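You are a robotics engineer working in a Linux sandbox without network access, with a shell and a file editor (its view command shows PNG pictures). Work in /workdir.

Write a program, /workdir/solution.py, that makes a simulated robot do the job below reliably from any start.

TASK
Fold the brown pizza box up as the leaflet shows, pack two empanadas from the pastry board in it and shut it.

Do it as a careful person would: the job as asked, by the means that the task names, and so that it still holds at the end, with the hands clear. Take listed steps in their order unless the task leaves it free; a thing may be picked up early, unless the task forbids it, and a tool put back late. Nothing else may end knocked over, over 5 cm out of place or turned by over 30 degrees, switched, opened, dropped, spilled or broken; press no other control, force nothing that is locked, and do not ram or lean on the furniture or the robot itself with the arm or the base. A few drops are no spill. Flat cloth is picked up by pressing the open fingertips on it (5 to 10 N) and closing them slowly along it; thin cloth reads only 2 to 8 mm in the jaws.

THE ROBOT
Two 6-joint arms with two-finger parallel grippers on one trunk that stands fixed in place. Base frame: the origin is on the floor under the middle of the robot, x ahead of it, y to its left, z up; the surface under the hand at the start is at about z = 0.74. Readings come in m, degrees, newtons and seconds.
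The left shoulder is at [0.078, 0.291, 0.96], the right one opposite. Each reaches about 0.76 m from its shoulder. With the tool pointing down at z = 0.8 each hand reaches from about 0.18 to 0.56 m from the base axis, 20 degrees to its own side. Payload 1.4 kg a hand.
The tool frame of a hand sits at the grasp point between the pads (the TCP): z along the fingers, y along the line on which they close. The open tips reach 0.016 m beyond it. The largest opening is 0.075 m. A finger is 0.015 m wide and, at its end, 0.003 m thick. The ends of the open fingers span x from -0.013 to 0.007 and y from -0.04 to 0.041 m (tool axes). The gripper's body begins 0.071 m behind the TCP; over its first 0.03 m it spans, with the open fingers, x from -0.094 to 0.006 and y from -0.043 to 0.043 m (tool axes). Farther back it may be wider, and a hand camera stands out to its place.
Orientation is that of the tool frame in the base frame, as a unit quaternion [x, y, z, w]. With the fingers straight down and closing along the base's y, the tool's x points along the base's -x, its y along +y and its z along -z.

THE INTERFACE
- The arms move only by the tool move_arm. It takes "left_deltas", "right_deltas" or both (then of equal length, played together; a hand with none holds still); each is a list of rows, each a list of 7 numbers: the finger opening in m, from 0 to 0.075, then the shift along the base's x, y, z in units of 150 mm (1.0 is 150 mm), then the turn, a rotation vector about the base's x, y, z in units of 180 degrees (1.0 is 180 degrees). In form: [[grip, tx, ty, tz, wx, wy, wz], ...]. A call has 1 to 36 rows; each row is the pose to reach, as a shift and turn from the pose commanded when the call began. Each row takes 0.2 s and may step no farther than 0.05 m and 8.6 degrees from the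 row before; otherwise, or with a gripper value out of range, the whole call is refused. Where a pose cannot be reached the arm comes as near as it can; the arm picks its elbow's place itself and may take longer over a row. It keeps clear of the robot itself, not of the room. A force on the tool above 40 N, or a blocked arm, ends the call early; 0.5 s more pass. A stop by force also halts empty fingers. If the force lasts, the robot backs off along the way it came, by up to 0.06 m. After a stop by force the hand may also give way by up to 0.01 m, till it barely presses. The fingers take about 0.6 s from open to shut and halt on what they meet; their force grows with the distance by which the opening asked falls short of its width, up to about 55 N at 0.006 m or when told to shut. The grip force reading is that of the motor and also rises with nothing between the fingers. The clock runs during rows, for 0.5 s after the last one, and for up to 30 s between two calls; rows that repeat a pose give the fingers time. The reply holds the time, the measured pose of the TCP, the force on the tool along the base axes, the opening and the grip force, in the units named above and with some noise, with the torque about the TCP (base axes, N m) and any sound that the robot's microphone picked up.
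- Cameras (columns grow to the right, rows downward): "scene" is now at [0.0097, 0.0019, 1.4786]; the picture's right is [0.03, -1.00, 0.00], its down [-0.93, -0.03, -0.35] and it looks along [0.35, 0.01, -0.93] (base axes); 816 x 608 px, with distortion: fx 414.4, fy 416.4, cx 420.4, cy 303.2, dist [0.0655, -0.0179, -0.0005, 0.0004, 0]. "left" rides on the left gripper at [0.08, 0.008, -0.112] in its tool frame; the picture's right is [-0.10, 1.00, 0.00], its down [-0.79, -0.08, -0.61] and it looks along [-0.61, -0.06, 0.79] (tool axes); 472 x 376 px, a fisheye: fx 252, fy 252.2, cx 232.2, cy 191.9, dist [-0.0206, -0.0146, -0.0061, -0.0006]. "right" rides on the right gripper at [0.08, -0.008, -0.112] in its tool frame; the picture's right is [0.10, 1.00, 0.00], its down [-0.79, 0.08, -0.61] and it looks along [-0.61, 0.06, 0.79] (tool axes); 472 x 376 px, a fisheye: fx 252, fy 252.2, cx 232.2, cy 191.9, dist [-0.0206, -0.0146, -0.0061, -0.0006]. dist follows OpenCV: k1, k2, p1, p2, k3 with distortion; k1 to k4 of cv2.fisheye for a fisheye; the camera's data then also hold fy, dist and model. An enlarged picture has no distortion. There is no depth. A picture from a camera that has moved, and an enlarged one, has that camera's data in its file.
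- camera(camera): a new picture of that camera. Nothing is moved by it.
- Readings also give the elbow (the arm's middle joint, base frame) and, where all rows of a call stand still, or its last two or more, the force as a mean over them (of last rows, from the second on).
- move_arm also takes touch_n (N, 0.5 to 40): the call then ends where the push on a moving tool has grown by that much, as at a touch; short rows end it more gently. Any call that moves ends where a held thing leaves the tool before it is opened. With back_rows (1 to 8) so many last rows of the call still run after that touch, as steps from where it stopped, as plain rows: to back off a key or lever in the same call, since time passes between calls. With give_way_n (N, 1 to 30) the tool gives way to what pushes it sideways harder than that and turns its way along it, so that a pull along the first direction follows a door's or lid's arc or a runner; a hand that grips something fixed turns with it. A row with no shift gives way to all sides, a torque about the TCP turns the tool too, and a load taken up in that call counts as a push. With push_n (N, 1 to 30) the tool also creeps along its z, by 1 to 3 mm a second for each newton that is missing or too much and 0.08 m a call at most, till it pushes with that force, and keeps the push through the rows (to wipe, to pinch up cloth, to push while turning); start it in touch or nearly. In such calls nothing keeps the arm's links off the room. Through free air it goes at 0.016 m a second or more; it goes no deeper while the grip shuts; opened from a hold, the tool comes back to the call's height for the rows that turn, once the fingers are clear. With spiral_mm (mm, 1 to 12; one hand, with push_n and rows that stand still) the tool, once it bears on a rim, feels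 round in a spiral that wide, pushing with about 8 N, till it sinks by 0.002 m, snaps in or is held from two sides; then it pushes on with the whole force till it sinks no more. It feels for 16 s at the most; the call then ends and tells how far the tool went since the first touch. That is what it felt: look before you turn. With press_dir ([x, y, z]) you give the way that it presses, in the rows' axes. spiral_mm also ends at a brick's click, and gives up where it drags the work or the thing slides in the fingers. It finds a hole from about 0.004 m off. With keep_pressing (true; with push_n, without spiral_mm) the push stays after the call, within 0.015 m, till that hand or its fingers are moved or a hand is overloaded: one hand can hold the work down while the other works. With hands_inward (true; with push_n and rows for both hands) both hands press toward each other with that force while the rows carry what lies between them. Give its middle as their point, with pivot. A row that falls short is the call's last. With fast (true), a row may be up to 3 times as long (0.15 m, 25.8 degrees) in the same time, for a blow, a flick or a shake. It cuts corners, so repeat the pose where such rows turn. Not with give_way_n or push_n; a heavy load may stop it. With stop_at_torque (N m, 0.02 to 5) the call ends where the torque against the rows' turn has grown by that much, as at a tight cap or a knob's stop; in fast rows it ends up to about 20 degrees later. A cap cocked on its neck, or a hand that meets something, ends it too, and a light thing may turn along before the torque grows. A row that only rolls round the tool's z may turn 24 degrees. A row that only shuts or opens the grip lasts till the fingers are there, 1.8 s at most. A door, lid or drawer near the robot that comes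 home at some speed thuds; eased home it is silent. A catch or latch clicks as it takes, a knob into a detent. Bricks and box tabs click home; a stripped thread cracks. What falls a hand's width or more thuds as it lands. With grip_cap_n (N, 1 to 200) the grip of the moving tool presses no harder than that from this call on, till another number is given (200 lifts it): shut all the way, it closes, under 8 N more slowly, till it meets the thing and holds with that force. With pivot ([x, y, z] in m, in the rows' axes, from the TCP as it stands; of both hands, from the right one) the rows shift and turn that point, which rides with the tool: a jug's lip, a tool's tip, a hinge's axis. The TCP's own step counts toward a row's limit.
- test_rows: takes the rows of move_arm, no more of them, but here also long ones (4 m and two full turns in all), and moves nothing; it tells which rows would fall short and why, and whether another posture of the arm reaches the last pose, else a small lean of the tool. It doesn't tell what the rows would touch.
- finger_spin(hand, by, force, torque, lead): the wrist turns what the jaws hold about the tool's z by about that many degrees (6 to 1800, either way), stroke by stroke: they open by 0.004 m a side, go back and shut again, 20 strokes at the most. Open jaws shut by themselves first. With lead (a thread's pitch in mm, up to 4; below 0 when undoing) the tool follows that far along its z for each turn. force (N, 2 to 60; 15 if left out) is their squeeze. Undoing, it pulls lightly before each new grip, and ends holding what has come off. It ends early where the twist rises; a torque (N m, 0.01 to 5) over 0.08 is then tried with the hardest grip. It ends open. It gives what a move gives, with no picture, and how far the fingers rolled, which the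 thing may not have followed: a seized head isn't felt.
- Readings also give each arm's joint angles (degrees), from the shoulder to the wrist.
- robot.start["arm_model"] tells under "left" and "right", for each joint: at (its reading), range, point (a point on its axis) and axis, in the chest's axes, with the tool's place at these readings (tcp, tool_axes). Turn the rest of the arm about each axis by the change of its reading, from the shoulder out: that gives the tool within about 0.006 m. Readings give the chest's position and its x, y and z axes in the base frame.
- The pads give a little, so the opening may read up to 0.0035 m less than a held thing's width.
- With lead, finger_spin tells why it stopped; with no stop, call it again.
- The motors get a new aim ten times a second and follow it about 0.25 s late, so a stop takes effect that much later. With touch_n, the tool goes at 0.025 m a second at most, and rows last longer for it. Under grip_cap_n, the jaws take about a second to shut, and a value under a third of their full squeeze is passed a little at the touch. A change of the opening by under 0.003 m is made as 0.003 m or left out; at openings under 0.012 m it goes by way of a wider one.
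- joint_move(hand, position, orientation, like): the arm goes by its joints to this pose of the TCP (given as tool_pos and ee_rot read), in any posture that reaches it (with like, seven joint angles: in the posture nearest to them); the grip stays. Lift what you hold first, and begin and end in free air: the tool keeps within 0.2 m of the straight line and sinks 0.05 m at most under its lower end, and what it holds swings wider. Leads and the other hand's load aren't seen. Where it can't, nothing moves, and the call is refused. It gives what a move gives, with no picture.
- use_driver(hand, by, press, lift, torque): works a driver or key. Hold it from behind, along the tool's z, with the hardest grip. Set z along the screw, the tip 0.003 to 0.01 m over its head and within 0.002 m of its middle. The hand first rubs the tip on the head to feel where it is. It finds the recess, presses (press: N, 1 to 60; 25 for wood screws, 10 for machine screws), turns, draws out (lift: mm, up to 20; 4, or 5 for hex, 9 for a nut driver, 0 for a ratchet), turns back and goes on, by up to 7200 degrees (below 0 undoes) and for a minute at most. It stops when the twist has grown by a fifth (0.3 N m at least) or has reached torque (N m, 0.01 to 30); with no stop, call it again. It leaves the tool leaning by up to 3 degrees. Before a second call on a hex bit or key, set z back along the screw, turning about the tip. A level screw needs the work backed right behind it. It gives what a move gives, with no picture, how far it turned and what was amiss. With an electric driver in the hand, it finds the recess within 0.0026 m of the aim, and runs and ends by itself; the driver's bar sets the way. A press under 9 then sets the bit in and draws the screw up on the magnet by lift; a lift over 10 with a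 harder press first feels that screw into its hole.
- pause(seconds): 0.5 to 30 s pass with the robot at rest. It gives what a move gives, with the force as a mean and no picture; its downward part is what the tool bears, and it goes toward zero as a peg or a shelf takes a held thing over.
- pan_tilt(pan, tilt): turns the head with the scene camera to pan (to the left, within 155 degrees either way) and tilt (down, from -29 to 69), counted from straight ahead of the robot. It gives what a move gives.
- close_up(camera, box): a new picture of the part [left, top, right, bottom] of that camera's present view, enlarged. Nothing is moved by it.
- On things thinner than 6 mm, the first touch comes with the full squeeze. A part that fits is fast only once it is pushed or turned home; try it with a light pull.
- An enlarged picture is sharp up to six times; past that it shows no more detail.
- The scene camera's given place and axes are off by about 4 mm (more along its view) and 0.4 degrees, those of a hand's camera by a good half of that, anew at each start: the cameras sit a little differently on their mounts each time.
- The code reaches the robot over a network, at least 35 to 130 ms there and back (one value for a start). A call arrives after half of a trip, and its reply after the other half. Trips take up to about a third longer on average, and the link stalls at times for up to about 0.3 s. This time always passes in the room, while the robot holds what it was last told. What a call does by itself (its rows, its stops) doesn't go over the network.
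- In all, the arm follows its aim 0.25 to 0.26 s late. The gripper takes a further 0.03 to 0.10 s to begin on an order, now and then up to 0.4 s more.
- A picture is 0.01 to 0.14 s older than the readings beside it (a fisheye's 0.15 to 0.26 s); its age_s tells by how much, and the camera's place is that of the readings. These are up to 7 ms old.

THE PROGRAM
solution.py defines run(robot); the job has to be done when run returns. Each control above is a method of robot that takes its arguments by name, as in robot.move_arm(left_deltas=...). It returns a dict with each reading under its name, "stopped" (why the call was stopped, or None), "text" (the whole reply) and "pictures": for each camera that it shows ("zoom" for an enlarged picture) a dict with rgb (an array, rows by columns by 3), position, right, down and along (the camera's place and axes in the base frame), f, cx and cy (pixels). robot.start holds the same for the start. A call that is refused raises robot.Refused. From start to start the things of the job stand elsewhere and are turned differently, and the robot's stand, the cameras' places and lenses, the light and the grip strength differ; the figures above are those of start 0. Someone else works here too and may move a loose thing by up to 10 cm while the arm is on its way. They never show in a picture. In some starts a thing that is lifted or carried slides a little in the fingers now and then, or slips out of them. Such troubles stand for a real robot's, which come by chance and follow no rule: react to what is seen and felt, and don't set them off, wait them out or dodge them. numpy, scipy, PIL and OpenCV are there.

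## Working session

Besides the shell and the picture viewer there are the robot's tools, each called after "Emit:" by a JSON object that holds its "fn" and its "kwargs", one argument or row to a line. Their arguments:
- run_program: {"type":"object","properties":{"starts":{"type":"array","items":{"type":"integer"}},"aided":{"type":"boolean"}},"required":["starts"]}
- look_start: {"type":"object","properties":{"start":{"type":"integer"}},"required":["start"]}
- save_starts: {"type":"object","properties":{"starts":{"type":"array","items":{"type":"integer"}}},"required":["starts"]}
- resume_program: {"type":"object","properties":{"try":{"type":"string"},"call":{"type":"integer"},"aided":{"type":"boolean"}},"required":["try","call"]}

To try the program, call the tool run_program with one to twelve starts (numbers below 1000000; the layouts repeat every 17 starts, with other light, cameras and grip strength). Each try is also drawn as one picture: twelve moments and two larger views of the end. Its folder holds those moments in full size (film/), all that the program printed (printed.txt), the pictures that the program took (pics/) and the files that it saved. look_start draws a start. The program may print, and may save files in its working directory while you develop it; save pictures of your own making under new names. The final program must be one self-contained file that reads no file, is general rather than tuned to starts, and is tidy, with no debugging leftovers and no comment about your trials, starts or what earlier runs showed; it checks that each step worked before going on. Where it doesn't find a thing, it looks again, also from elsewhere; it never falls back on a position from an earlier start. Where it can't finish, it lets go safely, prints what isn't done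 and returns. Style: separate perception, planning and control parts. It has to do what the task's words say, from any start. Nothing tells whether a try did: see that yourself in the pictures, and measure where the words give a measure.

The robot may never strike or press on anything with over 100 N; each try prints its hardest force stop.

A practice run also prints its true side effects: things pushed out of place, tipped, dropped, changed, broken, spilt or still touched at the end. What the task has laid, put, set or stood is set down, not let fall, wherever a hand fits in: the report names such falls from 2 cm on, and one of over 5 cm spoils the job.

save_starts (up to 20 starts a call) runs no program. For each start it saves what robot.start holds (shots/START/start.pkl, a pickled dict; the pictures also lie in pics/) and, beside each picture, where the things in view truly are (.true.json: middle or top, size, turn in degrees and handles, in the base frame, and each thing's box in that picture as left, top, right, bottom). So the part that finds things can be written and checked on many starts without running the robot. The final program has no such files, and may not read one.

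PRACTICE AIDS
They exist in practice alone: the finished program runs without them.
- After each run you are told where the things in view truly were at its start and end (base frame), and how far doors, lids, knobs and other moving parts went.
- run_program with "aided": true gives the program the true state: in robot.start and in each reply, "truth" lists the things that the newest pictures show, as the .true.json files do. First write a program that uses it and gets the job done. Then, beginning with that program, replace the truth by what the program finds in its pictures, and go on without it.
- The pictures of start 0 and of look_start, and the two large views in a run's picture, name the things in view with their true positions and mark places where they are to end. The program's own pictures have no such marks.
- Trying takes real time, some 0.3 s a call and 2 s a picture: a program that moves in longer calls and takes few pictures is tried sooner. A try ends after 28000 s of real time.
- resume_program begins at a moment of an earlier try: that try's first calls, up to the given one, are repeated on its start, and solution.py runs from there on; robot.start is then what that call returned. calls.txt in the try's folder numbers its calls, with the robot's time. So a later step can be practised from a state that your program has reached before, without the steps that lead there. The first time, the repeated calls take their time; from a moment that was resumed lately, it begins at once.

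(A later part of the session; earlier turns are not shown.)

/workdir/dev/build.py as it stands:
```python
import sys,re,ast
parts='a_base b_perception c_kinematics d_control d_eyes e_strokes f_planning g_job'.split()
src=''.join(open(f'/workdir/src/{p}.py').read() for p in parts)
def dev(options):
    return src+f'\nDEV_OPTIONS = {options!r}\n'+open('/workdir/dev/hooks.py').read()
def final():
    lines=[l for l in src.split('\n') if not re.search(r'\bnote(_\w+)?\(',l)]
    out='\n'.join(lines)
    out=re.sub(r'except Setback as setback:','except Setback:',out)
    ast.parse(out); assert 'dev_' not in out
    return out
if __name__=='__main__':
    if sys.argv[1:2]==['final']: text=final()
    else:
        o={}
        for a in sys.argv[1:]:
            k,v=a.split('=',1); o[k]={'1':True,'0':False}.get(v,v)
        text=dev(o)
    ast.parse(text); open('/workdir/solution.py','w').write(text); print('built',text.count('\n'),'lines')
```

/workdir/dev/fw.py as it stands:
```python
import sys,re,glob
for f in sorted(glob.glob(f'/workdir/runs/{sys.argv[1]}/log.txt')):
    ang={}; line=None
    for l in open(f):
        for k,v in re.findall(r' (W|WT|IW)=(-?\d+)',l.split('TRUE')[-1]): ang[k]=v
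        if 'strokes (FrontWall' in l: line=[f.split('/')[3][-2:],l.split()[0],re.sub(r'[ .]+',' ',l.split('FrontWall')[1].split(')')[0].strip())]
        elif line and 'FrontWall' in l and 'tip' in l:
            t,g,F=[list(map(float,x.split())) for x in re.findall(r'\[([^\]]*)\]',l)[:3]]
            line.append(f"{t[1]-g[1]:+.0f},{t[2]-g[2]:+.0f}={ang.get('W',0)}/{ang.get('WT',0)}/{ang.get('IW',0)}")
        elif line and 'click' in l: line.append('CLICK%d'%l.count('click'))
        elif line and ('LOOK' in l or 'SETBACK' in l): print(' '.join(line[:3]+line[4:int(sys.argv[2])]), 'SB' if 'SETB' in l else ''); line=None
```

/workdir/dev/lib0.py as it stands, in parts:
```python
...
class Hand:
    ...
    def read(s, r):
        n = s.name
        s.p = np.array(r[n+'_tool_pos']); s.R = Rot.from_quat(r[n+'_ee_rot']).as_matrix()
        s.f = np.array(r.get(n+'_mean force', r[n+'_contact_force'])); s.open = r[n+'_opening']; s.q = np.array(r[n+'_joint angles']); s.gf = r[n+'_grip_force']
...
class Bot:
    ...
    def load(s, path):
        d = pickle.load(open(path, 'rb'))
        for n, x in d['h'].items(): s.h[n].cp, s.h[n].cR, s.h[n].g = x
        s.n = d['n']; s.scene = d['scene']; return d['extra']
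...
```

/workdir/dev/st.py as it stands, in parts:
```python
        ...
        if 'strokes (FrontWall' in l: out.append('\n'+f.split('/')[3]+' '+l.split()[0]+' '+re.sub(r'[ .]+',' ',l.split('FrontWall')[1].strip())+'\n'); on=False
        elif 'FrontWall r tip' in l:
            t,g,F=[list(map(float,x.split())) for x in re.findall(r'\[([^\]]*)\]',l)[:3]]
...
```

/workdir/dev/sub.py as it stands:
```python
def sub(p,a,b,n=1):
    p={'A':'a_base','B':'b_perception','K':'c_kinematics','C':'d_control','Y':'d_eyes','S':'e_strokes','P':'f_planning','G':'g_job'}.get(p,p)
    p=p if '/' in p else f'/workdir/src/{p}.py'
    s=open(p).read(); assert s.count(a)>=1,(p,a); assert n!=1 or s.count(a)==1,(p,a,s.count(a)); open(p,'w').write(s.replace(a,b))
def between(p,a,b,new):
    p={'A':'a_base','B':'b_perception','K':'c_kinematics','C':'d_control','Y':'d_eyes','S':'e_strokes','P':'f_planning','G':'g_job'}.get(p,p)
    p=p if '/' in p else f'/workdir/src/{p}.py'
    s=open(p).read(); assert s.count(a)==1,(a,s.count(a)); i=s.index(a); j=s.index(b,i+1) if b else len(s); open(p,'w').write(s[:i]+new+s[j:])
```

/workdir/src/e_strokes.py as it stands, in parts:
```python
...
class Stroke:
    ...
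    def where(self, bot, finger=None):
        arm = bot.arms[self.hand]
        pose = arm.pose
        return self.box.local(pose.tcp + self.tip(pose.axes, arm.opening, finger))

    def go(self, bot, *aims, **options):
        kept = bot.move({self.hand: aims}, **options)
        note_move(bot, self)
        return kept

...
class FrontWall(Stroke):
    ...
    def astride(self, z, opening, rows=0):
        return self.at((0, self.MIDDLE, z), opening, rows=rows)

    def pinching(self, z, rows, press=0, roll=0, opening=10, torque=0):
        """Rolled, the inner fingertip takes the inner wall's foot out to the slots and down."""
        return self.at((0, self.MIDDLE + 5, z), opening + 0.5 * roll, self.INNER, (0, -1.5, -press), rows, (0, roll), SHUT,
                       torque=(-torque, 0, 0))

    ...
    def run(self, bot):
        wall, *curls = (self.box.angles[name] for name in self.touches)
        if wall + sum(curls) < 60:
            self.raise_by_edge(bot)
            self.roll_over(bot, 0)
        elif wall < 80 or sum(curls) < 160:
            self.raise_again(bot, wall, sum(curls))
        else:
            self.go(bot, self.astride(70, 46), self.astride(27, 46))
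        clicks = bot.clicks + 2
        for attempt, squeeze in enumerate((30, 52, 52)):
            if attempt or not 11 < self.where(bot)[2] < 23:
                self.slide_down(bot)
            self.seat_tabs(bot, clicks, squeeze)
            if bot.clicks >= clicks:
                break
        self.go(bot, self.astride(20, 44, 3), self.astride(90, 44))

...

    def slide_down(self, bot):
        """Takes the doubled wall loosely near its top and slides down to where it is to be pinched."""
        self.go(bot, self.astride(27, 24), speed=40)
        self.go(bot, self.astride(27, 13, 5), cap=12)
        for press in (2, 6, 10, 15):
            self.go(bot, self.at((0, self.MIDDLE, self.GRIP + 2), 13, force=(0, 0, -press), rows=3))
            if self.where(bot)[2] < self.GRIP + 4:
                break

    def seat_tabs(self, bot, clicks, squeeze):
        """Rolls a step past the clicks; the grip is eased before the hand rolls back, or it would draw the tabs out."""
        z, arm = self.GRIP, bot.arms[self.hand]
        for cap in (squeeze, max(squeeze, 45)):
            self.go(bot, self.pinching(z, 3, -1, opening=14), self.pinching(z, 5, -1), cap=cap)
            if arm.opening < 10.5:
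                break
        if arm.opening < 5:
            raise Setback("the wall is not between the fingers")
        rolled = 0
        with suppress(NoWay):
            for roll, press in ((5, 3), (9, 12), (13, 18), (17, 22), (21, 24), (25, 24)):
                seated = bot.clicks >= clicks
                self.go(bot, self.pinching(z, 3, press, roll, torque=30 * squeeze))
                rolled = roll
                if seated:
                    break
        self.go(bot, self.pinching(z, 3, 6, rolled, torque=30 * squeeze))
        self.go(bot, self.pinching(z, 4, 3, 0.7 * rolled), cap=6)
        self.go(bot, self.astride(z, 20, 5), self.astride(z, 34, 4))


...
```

```bash
cd /workdir; python3 dev/fw.py '084*' 17 | cut -c1-330; python3 dev/fw.py '091*' 17 | cut -c1-330;  python3 dev/fw.py '08[0-3]*' 17 | cut -c1-330
```

```text
51 640 (right, 180, [-25 0 ] +4,-2=0/1/1 -4,-5=12/8/7 -12,-5=29/11/10 +4,+0=85/8/6 +0,-3=91/10/8 -2,+3=91/24/13 +5,-2=91/54/13 +6,-2=91/65/13 +2,-1=91/71/15 +1,+0=90/74/26 -1,-3=91/98/26 +1,+4=91/98/56 +6,+4=89/94/64 
51 707 (right, 180, [-25 0 ] +2,+5=89/45/55 +3,-6=52/50/57 +2,-13=48/51/58 -8,-13=48/51/58 -8,-23=48/51/58 -10,-23=48/51/58 -18,-26=51/51/58 -17,-10=59/34/41 -11,-1=67/22/25 -1,+6=90/-2/6 CLICK1 
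51 764 (right, 180, [-12 0 ] +6,+4=87/22/32 -14,-6=91/22/32 -19,-8=91/22/32 -21,-7=90/22/32 -29,-9=91/22/32 -31,-1=91/22/32 -33,-4=91/22/32 -37,-5=81/23/32 -17,+0=74/23/32 CLICK1 
51 804 (right, 180, [-25 0 ] +0,+2=91/24/33 -23,-8=91/24/33 -29,-13=91/24/33 -31,-14=91/24/33 -38,-12=91/24/33 -40,-3=91/24/33 -39,+4=91/24/33 -40,-8=91/32/33 -22,-2=83/30/33 CLICK1 
52 426 (right, 180, [-25 0 ] +0,-1=0/2/8 -4,-6=8/12/20 -14,-11=15/16/25 +2,-2=78/12/19 +5,-3=91/12/18 -1,-1=92/18/25 +0,-1=92/37/27 +3,-3=91/52/27 +1,-1=91/57/29 -1,+4=91/56/38 -4,+1=91/55/69 -4,+1=88/68/94 -1,-2=90/68/112 
53 438 (right, 180, [-12 0 ] +1,+2=0/1/5 -4,+2=10/9/14 -9,+0=26/13/18 +2,+2=81/8/12 +5,+4=91/10/13 -1,+3=91/20/20 +2,-1=91/45/20 +5,-1=91/55/20 +3,-2=91/67/20 +2,-3=91/82/20 -1,-3=90/98/21 -2,+4=90/98/57 +1,+5=90/71/109 
54 484 (right, 180, [-25 0 ] +3,+1=0/3/1 -4,-5=8/11/7 -14,-5=16/17/13 +4,+1=79/13/9 +6,+0=91/13/9 +1,+2=91/26/14 +3,-3=91/52/16 +5,+4=91/54/15 +3,-6=91/79/15 +1,-5=91/91/15 +1,-0=91/98/18 +1,+4=91/98/57 +5,+4=89/75/94 
55 478 (right, 180, [-12 0 ] +2,-0=0/0/6 -1,+1=11/10/16 -10,+1=21/13/20 +1,+3=77/9/15 +5,+2=91/9/14 +3,+2=91/22/22 +4,-2=91/44/23 +5,-1=91/54/23 +4,-2=91/64/22 +3,-2=91/78/22 -0,-3=91/97/22 -0,+4=91/98/57 +5,+7=89/79/89 
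56 509 (right, 180, [-12 0 ] +1,+2=0/15/9 -2,-1=10/9/19 -9,+1=21/13/24 +3,+3=79/8/18 +7,+2=91/9/18 +4,+2=91/21/25 +4,-0=91/40/26 +6,+2=91/48/26 +5,-3=91/64/25 +3,-2=91/74/25 -1,-5=90/98/27 -2,+3=90/98/59 +3,+8=90/72/102 
57 576 (right, 180, [-25 0 ] +1,+1=0/2/2 -6,-5=8/9/8 -18,-6=14/14/13 +0,+4=76/12/11 +5,+2=91/12/10 +0,+2=91/23/16 +4,-1=91/47/17 +6,+2=91/57/17 +3,-1=91/71/15 +2,-3=91/87/15 +0,+1=89/98/18 +1,+5=89/98/55 +3,+8=90/74/96 
58 467 (right, 180, [-25 0 ] +1,-1=0/1/3 -6,-6=7/8/10 -19,-7=14/14/15 -2,-1=77/12/12 +2,-3=91/12/11 -2,-1=92/23/18 -0,-3=92/49/18 +3,-1=91/58/18 -1,-0=91/61/24 -3,+4=91/61/31 -5,-0=91/72/53 -1,-1=88/97/61 +0,-1=90/71/109 
59 543 (right, 180, [-25 0 ] +0,+0=0/1/10 -3,-5=8/8/22 -9,-3=17/14/31 +3,-0=78/8/23 +8,+0=91/8/23 +1,+0=91/15/31 +4,-2=91/35/34 +6,+4=91/39/34 +4,-2=91/52/37 +2,+0=91/61/38 +0,-1=91/64/59 -3,+0=88/90/72 +0,+0=90/71/109 
60 531 (right, 180, [-25 0 ] +3,+0=0/14/7 -4,-5=7/6/15 -17,-6=13/11/21 -2,-2=75/8/18 +5,-3=91/8/17 -2,-0=92/14/24 +2,-0=92/35/26 +3,+4=91/41/26 +3,-2=91/61/26 +1,+2=91/61/33 -1,+0=91/63/59 +0,-1=88/94/65 +1,-1=90/71/109 
51 674 (right, 180, [-25 0 ] +4,-2=0/5/6 -1,-4=11/9/16 -5,-2=30/12/19 +0,-4=78/8/15 +1,-7=91/8/14 -2,+0=91/16/21 +2,-0=91/42/23 +5,+1=91/46/27 +1,-1=91/48/40 -0,+5=91/47/48 -0,+4=90/36/83 +0,+1=89/35/104 +4,+12=90/44/117 
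51 786 (right, 180, [-25 0 ] -11,-5=46/39/74 -14,-9=32/40/76 -28,-16=9/43/79 -40,-10=9/35/73 -44,-3=11/37/51 CLICK1 SB
35 491 (right, 180, [-12 0 ] +2,-1=0/3/8 +0,+0=10/13/22 -7,-2=18/17/27 +6,-1=78/12/20 +9,-1=91/12/19 +2,+0=91/20/26 +6,-1=91/39/29 +10,-2=91/56/29 +10,-2=91/67/32 +2,-7=87/90/35 +2,-2=87/90/45 -2,+0=88/94/65 +2,+2=90/72/108 
36 509 (right, 180, [-12 0 ] +3,-0=0/1/6 -2,+0=9/9/15 -12,-2=16/13/20 +0,-0=76/10/16 +5,-0=91/10/14 +0,+1=91/19/22 +4,-1=92/41/24 +7,-2=92/61/24 +5,+2=92/66/26 -1,-8=91/93/37 -1,-1=88/98/42 +0,+1=88/98/60 +2,+2=90/72/108 
38 532 (right, 180, [-12 0 ] +3,+0=0/12/6 -3,-3=9/7/14 -14,-5=16/13/19 -4,+4=71/11/17 +3,-0=91/8/13 -1,+1=91/20/20 +3,-1=91/43/22 +6,-2=91/63/22 +5,-4=91/80/22 +1,-3=88/97/24 -1,-0=88/98/41 -0,+2=88/98/59 +2,+2=90/71/109 
39 590 (right, 180, [-12 0 ] +1,+0=0/9/9 -0,-0=10/11/23 -10,-1=17/14/27 +2,+0=77/10/20 +7,-0=91/10/20 +3,+1=91/17/28 +7,-4=91/42/31 +10,-4=91/59/31 +7,-4=91/69/33 +1,-8=87/93/34 -0,-4=88/97/42 -1,-3=88/98/60 +0,-1=90/71/109 
41 516 (right, 180, [-25 0 ] +1,-1=-1/2/5 -6,-7=8/10/13 -17,-8=14/15/18 -5,-3=73/13/15 +3,-4=91/12/13 -0,-2=93/21/20 +0,-2=94/40/22 +4,-0=94/56/22 +2,+8=94/56/23 +3,+17=94/57/24 +8,+26=94/57/26 +14,+33=94/59/26 +17,+33=92/65/20 
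41 607 (right, 180, [-25 0 ] +6,-2=65/58/12 +18,-1=53/58/12 +18,-1=53/58/12 +13,-7=49/57/12 +4,-12=37/52/11 -2,-14=29/54/11 -9,-17=29/46/10 -15,-13=19/46/10 -20,-10=6/46/10 -14,-4=22/46/10 -21,-9=6/46/10 -31,-10=6/46/10 -30,-11=6/46/10 
41 690 (right, 180, [-25 0 ] +6,-4=19/53/10 +11,-4=24/53/10 +10,-5=24/58/12 +16,-3=24/58/12 +16,-3=24/58/12 +12,-8=24/58/12 +1,-14=24/58/12 -6,-20=22/56/12 -15,-21=20/56/12 -21,-18=8/56/12 -19,-10=6/56/12 -16,-5=13/56/12 -23,-11=1/56/12 
41 777 (right, 180, [-25 0 ] +6,-1=20/54/10 +10,-3=25/54/10 +9,-4=26/59/12 +19,-2=25/58/12 +18,-4=25/58/12 +12,-9=25/58/12 +1,-15=25/58/12 -8,-21=22/56/12 -16,-21=20/56/12 -21,-18=8/56/12 -18,-10=6/56/12 -14,-6=13/56/12 -21,-10=3/56/12 
41 862 (right, 180, [-25 0 ] +7,-2=15/54/11 +11,-4=23/54/11 +12,-4=25/58/12 +18,-2=25/58/12 +18,-3=25/58/12 +12,-9=25/58/12 -1,-15=25/58/12 -6,-20=22/56/12 -16,-21=17/54/12 -23,-17=8/54/12 -22,-10=5/54/12 -14,-6=13/54/12 -27,-11=13/54/12 
41 949 (right, 180, [-25 0 ] +8,-4=22/56/10 +11,-3=24/56/10 +10,-3=25/58/12 +18,-2=25/58/12 +18,-3=25/58/12 +12,-8=25/58/12 +0,-16=25/58/12 -8,-20=22/56/12 -17,-22=17/56/12 -24,-18=7/56/12 -21,-10=6/56/12 -12,-6=13/56/12 -21,-10=5/56/12 
41 1034 (right, 180, [-25 0 ] +7,-3=16/53/11 +12,-2=25/53/11 +11,-6=25/58/12 +19,-4=25/58/12 +19,-4=25/58/12 +11,-10=25/58/12 -0,-15=25/58/12 -6,-20=22/56/12 -16,-23=15/55/12 -23,-17=8/55/12 -21,-10=5/55/12 -10,-5=13/55/12 -24,-11=13/55/12 
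44 542 (right, 180, [-12 0 ] +1,-2=0/4/5 -0,-2=10/17/16 -9,-3=17/22/20 +0,-2=74/17/15 +6,-3=90/16/13 +2,-0=92/24/19 +4,-3=92/44/21 +6,-1=92/54/26 +5,+3=92/55/34 +4,+6=91/53/50 -4,-4=87/82/63 -2,-3=88/90/71 +0,-2=90/73/108 
45 461 (right, 180, [-12 0 ] +2,-2=0/1/10 -0,-4=10/9/22 -10,-8=17/14/29 +2,-4=77/8/21 +6,-6=91/9/21 -0,-3=91/16/30 +1,-3=91/37/31 +4,-2=91/56/31 +2,-4=91/74/31 -2,-6=90/97/30 -1,+0=90/98/40 -0,+4=90/98/58 +3,+2=90/71/109 
50 492 (right, 180, [-25 0 ] +2,+1=0/4/5 -3,-5=8/12/14 -14,-5=14/18/19 +0,-2=75/15/15 +6,-2=91/14/13 -0,-0=91/23/20 +3,-5=91/51/22 +6,-4=91/67/22 +3,-6=91/86/22 +2,-4=91/98/24 -3,-3=91/98/46 +1,+1=90/98/58 +1,+1=90/70/110 
50 492 (right, 180, [-25 0 ] -2,+1=0/4/5 -5,-4=9/14/15 -15,-6=16/19/20 -1,-3=78/14/14 +2,-3=91/14/14 -3,-2=91/26/20 +1,-4=91/50/21 +2,+1=91/56/20 +1,-4=91/72/20 -2,-7=91/89/20 -3,-3=91/98/23 -2,+2=91/98/57 -2,+0=90/72/109 
```

```bash
cd /workdir; sed -n '/^CARD/,/^class Box/p' src/a_base.py; python3 - <<'E'
import json,glob
seen={}
for f in glob.glob('/workdir/shots/*/pics/*.true.json')[:30]:
    d=json.load(open(f))
    d=d if isinstance(d,list) else d.get('things',d)
    for t in d:
        if 'pizza' in t['name'] and t['name'] not in seen: seen[t['name']]=t
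for k,t in seen.items(): print(k[15:], t.get('size'), {x:t[x] for x in t if x not in('name','size','box','centre','yaw','now','top')} if 'top' in k or 'inner' in k else '')
E
grep "FrontWall r" runs/095_start51/log.txt | sed 's/FrontWall r//; s/  */ /g' | cut -c1-130 | sed -n '28,42p'
```

```text
CARD = 3.0
HALF_U, HALF_V = 81.5, 76.5     # the floor, to its creases
SIDE_V = 73.5                   # the sides end here, and the ears begin
WALL = 43.1                     # a wall, from crease to crease
WALL_TOP = 6.6
LID_U, LID_LENGTH = 77.3, 142.9
SIDES = {"near": -1, "far": 1}


class Panel:
    """A convex piece of the flat blank that hangs on its parent along its first edge."""

    def __init__(self, parent, corners):
        self.parent = parent
        flat = np.array(corners, float)
        edges = np.roll(flat, -1, axis=0) - flat
        normals = edges[:, ::-1] * [1, -1] / np.linalg.norm(edges, axis=1)[:, None]
        self.normals = normals * np.sign(((flat - flat.mean(0)) * normals).sum(1))[:, None]
        self.offsets = (flat * self.normals).sum(1)
        self.corners = np.c_[flat, np.full(len(flat), CARD / 2)]
        self.hinge = self.corners[:2].mean(0)
        self.outward = np.r_[-self.normals[0], 0]
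        self.length = ((self.corners - self.hinge) @ self.outward).max()


def _panels():
    def strip(v0, half0, v1, half1):
        return [(-half0, v0), (half0, v0), (half1, v1), (-half1, v1)]

    panels = {
        "floor": Panel(None, strip(-HALF_V, HALF_U, HALF_V, HALF_U)),
        "front wall": Panel("floor", strip(-HALF_V, 83, -119.7, 83)),
        "wall top": Panel("front wall", strip(-119.7, 79, -126.3, 78.6)),
        "inner wall": Panel("wall top", strip(-126.3, 78.6, -168.6, 75.9)),
        "back wall": Panel("floor", strip(HALF_V, 82.5, 119.6, 82.5)),
        "lid": Panel("back wall", strip(119.6, LID_U, 262.5, LID_U)),
        "flap": Panel("lid", strip(262.5, 72.3, 296.3, 60.4)),
    }
    for name, sign in SIDES.items():
        for part, parent, corners in (
            ("side", "floor", [(HALF_U, -SIDE_V), (HALF_U, SIDE_V), (124.7, SIDE_V), (124.7, -SIDE_V)]),
            ("front ear", name + " side",
             [(84.3, -SIDE_V), (122.4, -SIDE_V), (122.4, -109.5), (112.6, -129.2), (84.3, -129.2)]),
            ("back ear", name + " side",
             [(84.3, SIDE_V), (122.4, SIDE_V), (122.4, 103.4), (112.6, 123.2), (84.3, 123.2)]),
            ("wing", "lid", [(LID_U, 125.5), (LID_U, 254.8), (112, 241.5), (112, 164.2), (105.5, 149.8),
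                             (98.5, 139.3), (91.3, 131.3), (84.5, 127.3)]),
        ):
            panels[f"{name} {part}"] = Panel(parent, [(sign * u, v) for u, v in corners])
    return panels


PANELS = _panels()

# One half of the flat blank's outer edge, in runs without a slit.
OUTLINE = (
    [(0, -167.6), (27.1, -167.6), (29.2, -170.6), (60.4, -170.6), (62.3, -167.6), (75.9, -167.6), (79, -119.7)],
    [(84.3, -120), (84.3, -129.2), (112.6, -129.2), (122.4, -109.5), (122.4, -73.6), (124.7, -73.6),
     (124.7, 73.6), (122.4, 73.6), (122.4, 103.4), (112.6, 123.2), (84.3, 123.2)],
    [(84.5, 127.3), (91.3, 131.3), (98.5, 139.3), (105.5, 149.8), (112, 164.2), (112, 241.5), (77.3, 254.8),
     (77.3, 262.5), (72.3, 262.5), (60.4, 296.3), (0, 296.3)],
)


class Box:
 [0.163, 0.153, 0.003] 
 inside [0.136, 0.116] 
 left side None 
 front wall None 
 left front ear None 
 back wall None 
 wall top None {'moves': 'turns', 'axis': [-0.98, 0.21, 0.0], 'pivot': [0.369, 0.056, 0.741], 'shut_open': [90.0, 0.0]}
 left back ear None 
 right side None 
 inner wall None {'handles': [[0.36, 0.016, 0.741]], 'moves': 'turns', 'axis': [-0.98, 0.21, 0.0], 'pivot': [0.367, 0.05, 0.741], 'shut_open': [90.0, 0.0]}
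 right front ear None 
 right back ear None 
 left lid wing None 
 lid flap None 
 lid None 
 right lid wing None 
860 1216s tip [ 2.1 -66.2 22.8] goal [ 0 -73 16] F [0 0 0] R12 o34 roll-2 W=84 IW=92 WT=49 |334,193,28
862 1217s tip [ 2.4 -68.3 29.8] goal [ 0 -73 27] F [0 0 0] R6 o23 roll-2 BW=1 FS=91 W=86 IW=99 |334,193,28 tilt1.0
866 1221s tip [ 1.3 -70.2 29.4] goal [ 1 -70 29] F [0 0 0] R1 o14 roll-1 W=89 IW=113 WT=52 |334,193,28 tilt1.0
870 1224s tip [ 2.3 -71.8 19.7] goal [ 2 -72 19] F [0 0 0] R1 o12 roll-0 FS=92 W=90 IW=116 WT=57 |334,193,28
872 1226s tip [ 2.3 -72.9 18.9] goal [ 0 -73 16] F [ 0 -2 1] R11 o8 roll-0 IW=120 WT=59 |334,193,28
874 1227s tip [ 4.5 -73.7 24.5] goal [ 0 -74 17] F [ 0 -2 -3] R10 o9 roll5 BW=1 IW=119 WT=61 |334,193,28 tilt1.0
876 1229s tip [ 5.2 -75.6 23.5] goal [ 0 -75 17] F [ 0 -2 -12] R18 o11 roll8 IW=112 WT=68 |334,193,28
878 1230s tip [ 3. -75.7 23.5] goal [ 0 -76 18] F [ 0 -2 -18] R23 o12 roll12 IW=111 WT=69 |334,193,28
880 1231s tip [ 2.5 -77.2 20.8] goal [ 0 -77 19] F [ 0 -2 -22] R26 o14 roll15 IW=108 WT=72 |334,193,28
882 1232s tip [ 2.9 -77.2 23.2] goal [ 0 -78 20] F [ 0 -2 -24] R28 o16 roll19 |334,193,28
884 1233s tip [ 4.3 -76.3 22.6] goal [ 0 -78 20] F [ 0 -2 -6] R13 o16 roll19 |334,193,28
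886 1236s tip [ 2.6 -74.8 20.6] goal [ 0 -76 18] F [ 0 -2 -3] R15 o14 roll13 IW=116 WT=64 |334,193,28
888 1238s tip [ 0.1 -67.2 22.1] goal [ 0 -73 16] F [0 0 0] R11 o34 roll-1 W=85 IW=91 WT=52 |334,193,28
890 1240s tip [ -2.3 -73.4 90.8] goal [ 0 -73 90] F [0 0 0] R3 o44 roll-1 FBE=67 FFE=88 FS=90 W=52 IW=72 NFE=88 WT=38 |335,193,28
```

```bash
cd /workdir; for r in 091_start51 084_start52 084_start58 084_start60 084_start54; do echo == $r; grep "STEP fold the front" runs/$r/log.txt | tail -n +1 | grep -m1 "IW=[1-9]" | sed 's/.*TRUE//'; grep "FrontWall r tip" runs/$r/log.txt | sed 's/FrontWall r//; s/  */ /g; s/goal.*R[0-9]* / /' | cut -c1-130 | sed -n '5,13p'; done
```

```text
== 091_start51
 FBE=89 FFE=87 FS=83 IW=6 NBE=88 NFE=89 NS=89 |322,191,26
694 1070s tip [ -5. -82.8 74.7]  o0 roll-0 W=78 IW=15 WT=8 |322,191,26
696 1071s tip [ -3.9 -66.9 73.8]  o0 roll-0 FFE=91 W=91 IW=14 |322,191,26
698 1072s tip [ -4.2 -68.5 72.3]  o20 roll1 FFE=94 IW=21 NFE=102 WT=16 |322,191,26
700 1073s tip [ -1.9 -66.5 61.6]  o40 roll-0 FFE=98 W=91 IW=23 NFE=109 NS=89 WT=42 |322,191,26
702 1074s tip [ -1.2 -66.3 57.6]  o44 roll-1 FBE=72 IW=27 NFE=106 WT=46 |322,191,26
704 1076s tip [ -1.9 -68.7 50.3]  o53 roll-1 FS=81 IW=40 NFE=105 WT=48 |322,191,26
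706 1078s tip [ -2.2 -68.2 47.8]  o53 roll-0 IW=48 WT=47 |322,191,26
708 1079s tip [ -1.3 -66.3 37.5]  o45 roll0 FFE=93 FS=82 W=90 IW=83 NFE=90 WT=36 |322,191,26
712 1083s tip [ 3.5 -62.6 29.6]  o25 roll-1 FFE=90 FS=84 W=89 IW=104 WT=35 |322,191,26
== 084_start52
 FBE=86 FFE=88 FS=83 IW=2 NBE=87 NFE=89 NS=83 WT=3 |372,169,19
446 570s tip [ -0.9 -80.6 77. ]  o0 W=78 IW=19 WT=12 |372,166,19
448 571s tip [ -0.4 -63.1 77.7]  o0 BW=1 FFE=91 W=91 IW=18 NFE=91 |372,166,19 tilt1.0
450 573s tip [ -1. -67.2 71.3]  o20 FFE=102 W=92 IW=25 NFE=103 NS=83 WT=18 |372,166,19
452 574s tip [ -0.5 -67.8 62.1]  o40 FFE=109 W=92 IW=27 NFE=110 WT=37 |372,166,19
454 576s tip [ -0.5 -67.9 54.2]  o46 FFE=97 W=91 NFE=97 WT=52 |372,166,19
456 577s tip [ -0.4 -69.2 49.8]  o52 FFE=99 IW=29 NFE=99 WT=57 |372,166,19
458 578s tip [ -0.9 -68.7 46.6]  o52 IW=38 WT=56 |372,166,19
460 579s tip [ -1.6 -70.3 33.9]  o48 FFE=94 FS=85 IW=69 NFE=94 NS=85 WT=55 |372,166,19
462 581s tip [ -1.5 -71.5 14.9]  o26 FFE=89 FS=87 W=88 IW=94 NFE=89 NS=87 WT=68 |372,166,19
== 084_start58
 FBE=87 FFE=89 FS=84 IW=3 NBE=89 NFE=90 NS=84 WT=1 |381,212,5
487 618s tip [ -1.6 -85. 78.4]  o0 W=77 IW=12 WT=12 |398,120,-6
489 619s tip [ -1. -66.5 78.1]  o0 BW=1 FFE=91 W=91 IW=11 NFE=91 |398,120,-6 tilt1.0
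491 621s tip [ -1.4 -68. 70.6]  o19 FFE=108 W=92 IW=18 NFE=105 NS=82 WT=23 |398,120,-6
493 623s tip [ -0. -68.3 59.7]  o40 FFE=111 FS=84 NFE=107 WT=49 |398,120,-6
495 624s tip [ 0.3 -68.4 56. ]  o44 FFE=98 W=91 NFE=99 WT=58 |398,120,-6
497 625s tip [ -0.1 -70.6 50.5]  o52 FFE=100 IW=24 NS=83 WT=61 |398,120,-6
499 626s tip [ -0.4 -70.7 47.2]  o52 IW=31 |398,120,-6
501 628s tip [ -0.5 -70.6 32.9]  o46 FFE=94 FS=87 IW=53 NFE=94 NS=87 WT=72 |398,120,-6
503 630s tip [ 0.1 -69.4 13.3]  o26 FFE=90 FS=90 W=88 IW=61 NFE=90 NS=90 WT=97 |398,120,-6
== 084_start60
 FBE=90 FFE=88 FS=82 IW=5 NBE=90 NFE=90 NS=85 |399,208,15
551 824s tip [ 4.2 -85. 77. ]  o0 W=75 IW=18 WT=8 |380,153,-14
553 826s tip [ 4.3 -63.2 78.1]  o0 BW=1 FFE=91 W=91 IW=17 |380,153,-14 tilt1.0
555 827s tip [ 3.6 -67.5 71.9]  o20 FFE=104 FS=82 W=92 IW=24 NFE=108 WT=14 |380,153,-14
557 829s tip [ 4.5 -66.1 62.5]  o40 FFE=106 IW=26 NFE=114 WT=35 |380,153,-14
559 830s tip [ 4.2 -67.6 61.4]  o46 FFE=95 W=91 NFE=98 WT=41 |380,153,-14
561 832s tip [ 3.9 -66.6 48.7]  o52 FFE=99 FS=84 NFE=99 WT=61 |380,153,-14
563 833s tip [ 3.3 -67.2 45.3]  o52 IW=33 |380,153,-14
565 834s tip [ 3.6 -66.9 33.4]  o46 FFE=95 FS=86 IW=59 NFE=95 NS=86 WT=63 |380,153,-14
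567 836s tip [ 3.4 -67.9 12.6]  o26 FFE=90 FS=90 W=88 IW=65 NFE=90 NS=90 WT=94 |380,153,-14
== 084_start54
 FBE=86 FFE=89 FS=87 IW=1 NBE=89 NFE=89 NS=84 WT=3 |375,158,-4
504 695s tip [ 2.3 -79.5 79.8]  o0 W=79 IW=9 WT=13 |375,158,-4
506 696s tip [ 2.5 -62.1 81.3]  o0 BW=1 FFE=90 W=91 NFE=91 |375,158,-4 tilt1.0
508 697s tip [ 1.6 -65.2 73.5]  o20 FFE=94 IW=14 NFE=93 WT=26 |375,158,-4
510 699s tip [ 2.3 -64.6 60.4]  o40 FFE=98 IW=16 NFE=95 WT=52 |375,158,-4
512 700s tip [ 2.8 -66. 60.7]  o45 FFE=91 IW=15 WT=54 |375,158,-4
514 702s tip [ 2.7 -66.8 44.9]  o53 FFE=93 FS=88 NFE=98 NS=87 WT=79 |375,158,-4
516 703s tip [ 2.1 -67.4 38.2]  o53 FS=89 NFE=94 NS=90 WT=91 |375,158,-4
518 705s tip [ 1.6 -65.3 32.8]  o46 FFE=92 FS=90 IW=18 NFE=93 NS=90 WT=98 |375,158,-4
520 706s tip [ 2.4 -66.7 17.7]  o26 FFE=91 IW=57 NFE=92 |375,158,-4
```

```bash
cd /workdir; python3 - <<'E'
exec(open('/workdir/dev/sub.py').read())
between('S','''    def slide_down(self, bot):''','''    def seat_tabs''','''    def slide_down(self, bot):
        """Takes the doubled wall lightly near its top and slides down to where it is to be pinched."""
        self.go(bot, self.astride(24, 24), speed=40)
        self.go(bot, self.pinching(24, 10), cap=7)
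        for press in (4, 8, 13, 18):
            if self.where(bot)[2] > self.GRIP + 7:
                self.go(bot, self.pinching(self.GRIP + 4, 3, press))

''')
sub('S','not 11 < self.where(bot)[2] < 23','not 10 < self.where(bot)[2] < 24')
E
python3 dev/build.py truth=1 views=0; (time python3 dev/dry2.py 10 11 12 13) > /tmp/d1.txt 2>&1 & (cd /workdir; python3 dev/dry2.py 14 15 16 0) > /tmp/d2.txt 2>&1; wait; cut -c1-200 /tmp/d1.txt | tail -40; cut -c1-200 /tmp/d2.txt | tail -40
```

```text
built 2887 lines
start 10 whole calls 695 pics 113 robot 930s cpu 57s
    5 6s relocation Drag [325.  90.   5.] spare 1 serves 2 of 21
    129 180s relocation Tow [370.  90.   5.] spare 0 serves 5 of 19
    129 180s cpu 20.6
    257 360s relocation Tow [340. 240. -15.] spare 0 serves 4 of 14
    257 360s cpu 21.0
    337 493s relocation Tow [370. 120.   5.] spare 1 serves 4 of 11
    455 630s relocation Tow [385.  90.   5.] spare 1 serves 7 of 7
start 11 whole calls 645 pics 94 robot 851s cpu 24s
    3 3s relocation Drag [400.  90.  -5.] spare 1 serves 21 of 21
    3 3s cpu 14.8
    291 418s route right -11 18
    291 418s SETBACK straighten the near side no free way for the right hand
start 12 startpic calls 671 pics 103 robot 895s cpu 58s
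    5 6s relocation Drag [385. 120.   5.] spare 1 serves 7 of 21
    5 6s cpu 35.7
    245 344s relocation Tow [385. 180.  -5.] spare 1 serves 4 of 14
    245 344s cpu 12.5
    325 469s relocation Tow [370. 150.  -5.] spare 1 serves 11 of 11
start 13 startpic calls 669 pics 103 robot 902s cpu 42s
    3 2s relocation Drag [415. 120.  15.] spare 1 serves 7 of 21
    3 2s cpu 23.2
    243 340s relocation Tow [370. 180.   5.] spare 1 serves 4 of 14
    243 340s cpu 8.0
    323 461s relocation Tow [385. 120. -15.] spare 1 serves 11 of 11

real	3m0.685s
user	2m59.665s
sys	0m0.128s
Gave up: could not fold the front wall over and click its tabs in. Not done: fold the front wall over and click its tabs in; bend the lid's far wing up; bend the lid's near wing up; bend the lid's fla
start 14 startpic calls 379 pics 88 robot 551s cpu 76s
    3 2s relocation Drag [460. 150.  15.] spare 1 serves 5 of 21
    3 2s cpu 48.6
    243 347s relocation Tow [430. 240. -15.] spare 1 serves 1 of 14
    243 347s cpu 9.1
    323 479s SETBACK fold the front wall over and click its tabs in no place for the box
    337 497s SETBACK fold the front wall over and click its tabs in no place for the box
    351 515s SETBACK fold the front wall over and click its tabs in no place for the box
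    365 533s SETBACK fold the front wall over and click its tabs in no place for the box
    379 551s SETBACK fold the front wall over and click its tabs in no place for the box
Gave up: could not pack two empanadas. Not done: pack two empanadas; shut the lid.
start 15 whole calls 665 pics 119 robot 974s cpu 38s
    5 4s relocation Drag [430. 240.   5.] spare 1 serves 7 of 21
    5 4s cpu 24.9
    235 340s relocation Tow [385. 180.  -5.] spare 1 serves 4 of 14
    315 465s relocation Tow [400.  90. -25.] spare 1 serves 11 of 11
start 16 whole calls 667 pics 101 robot 890s cpu 70s
    5 6s relocation Drag [370. 150.  15.] spare 1 serves 7 of 21
    5 6s cpu 32.5
    245 344s relocation Tow [370. 150.  -5.] spare 0 serves 14 of 14
    245 344s cpu 28.4
    299 425s route right -12 19
    299 425s SETBACK straighten the near side no free way for the right hand
start 0 whole calls 673 pics 102 robot 878s cpu 73s
    5 6s relocation Drag [355. 180.  15.] spare 1 serves 7 of 21
    5 6s cpu 38.3
    247 347s relocation Tow [310. 210.  25.] spare 1 serves 4 of 14
    247 347s cpu 25.8
    383 516s relocation Tow [385.  90.   5.] spare 1 serves 9 of 9
```

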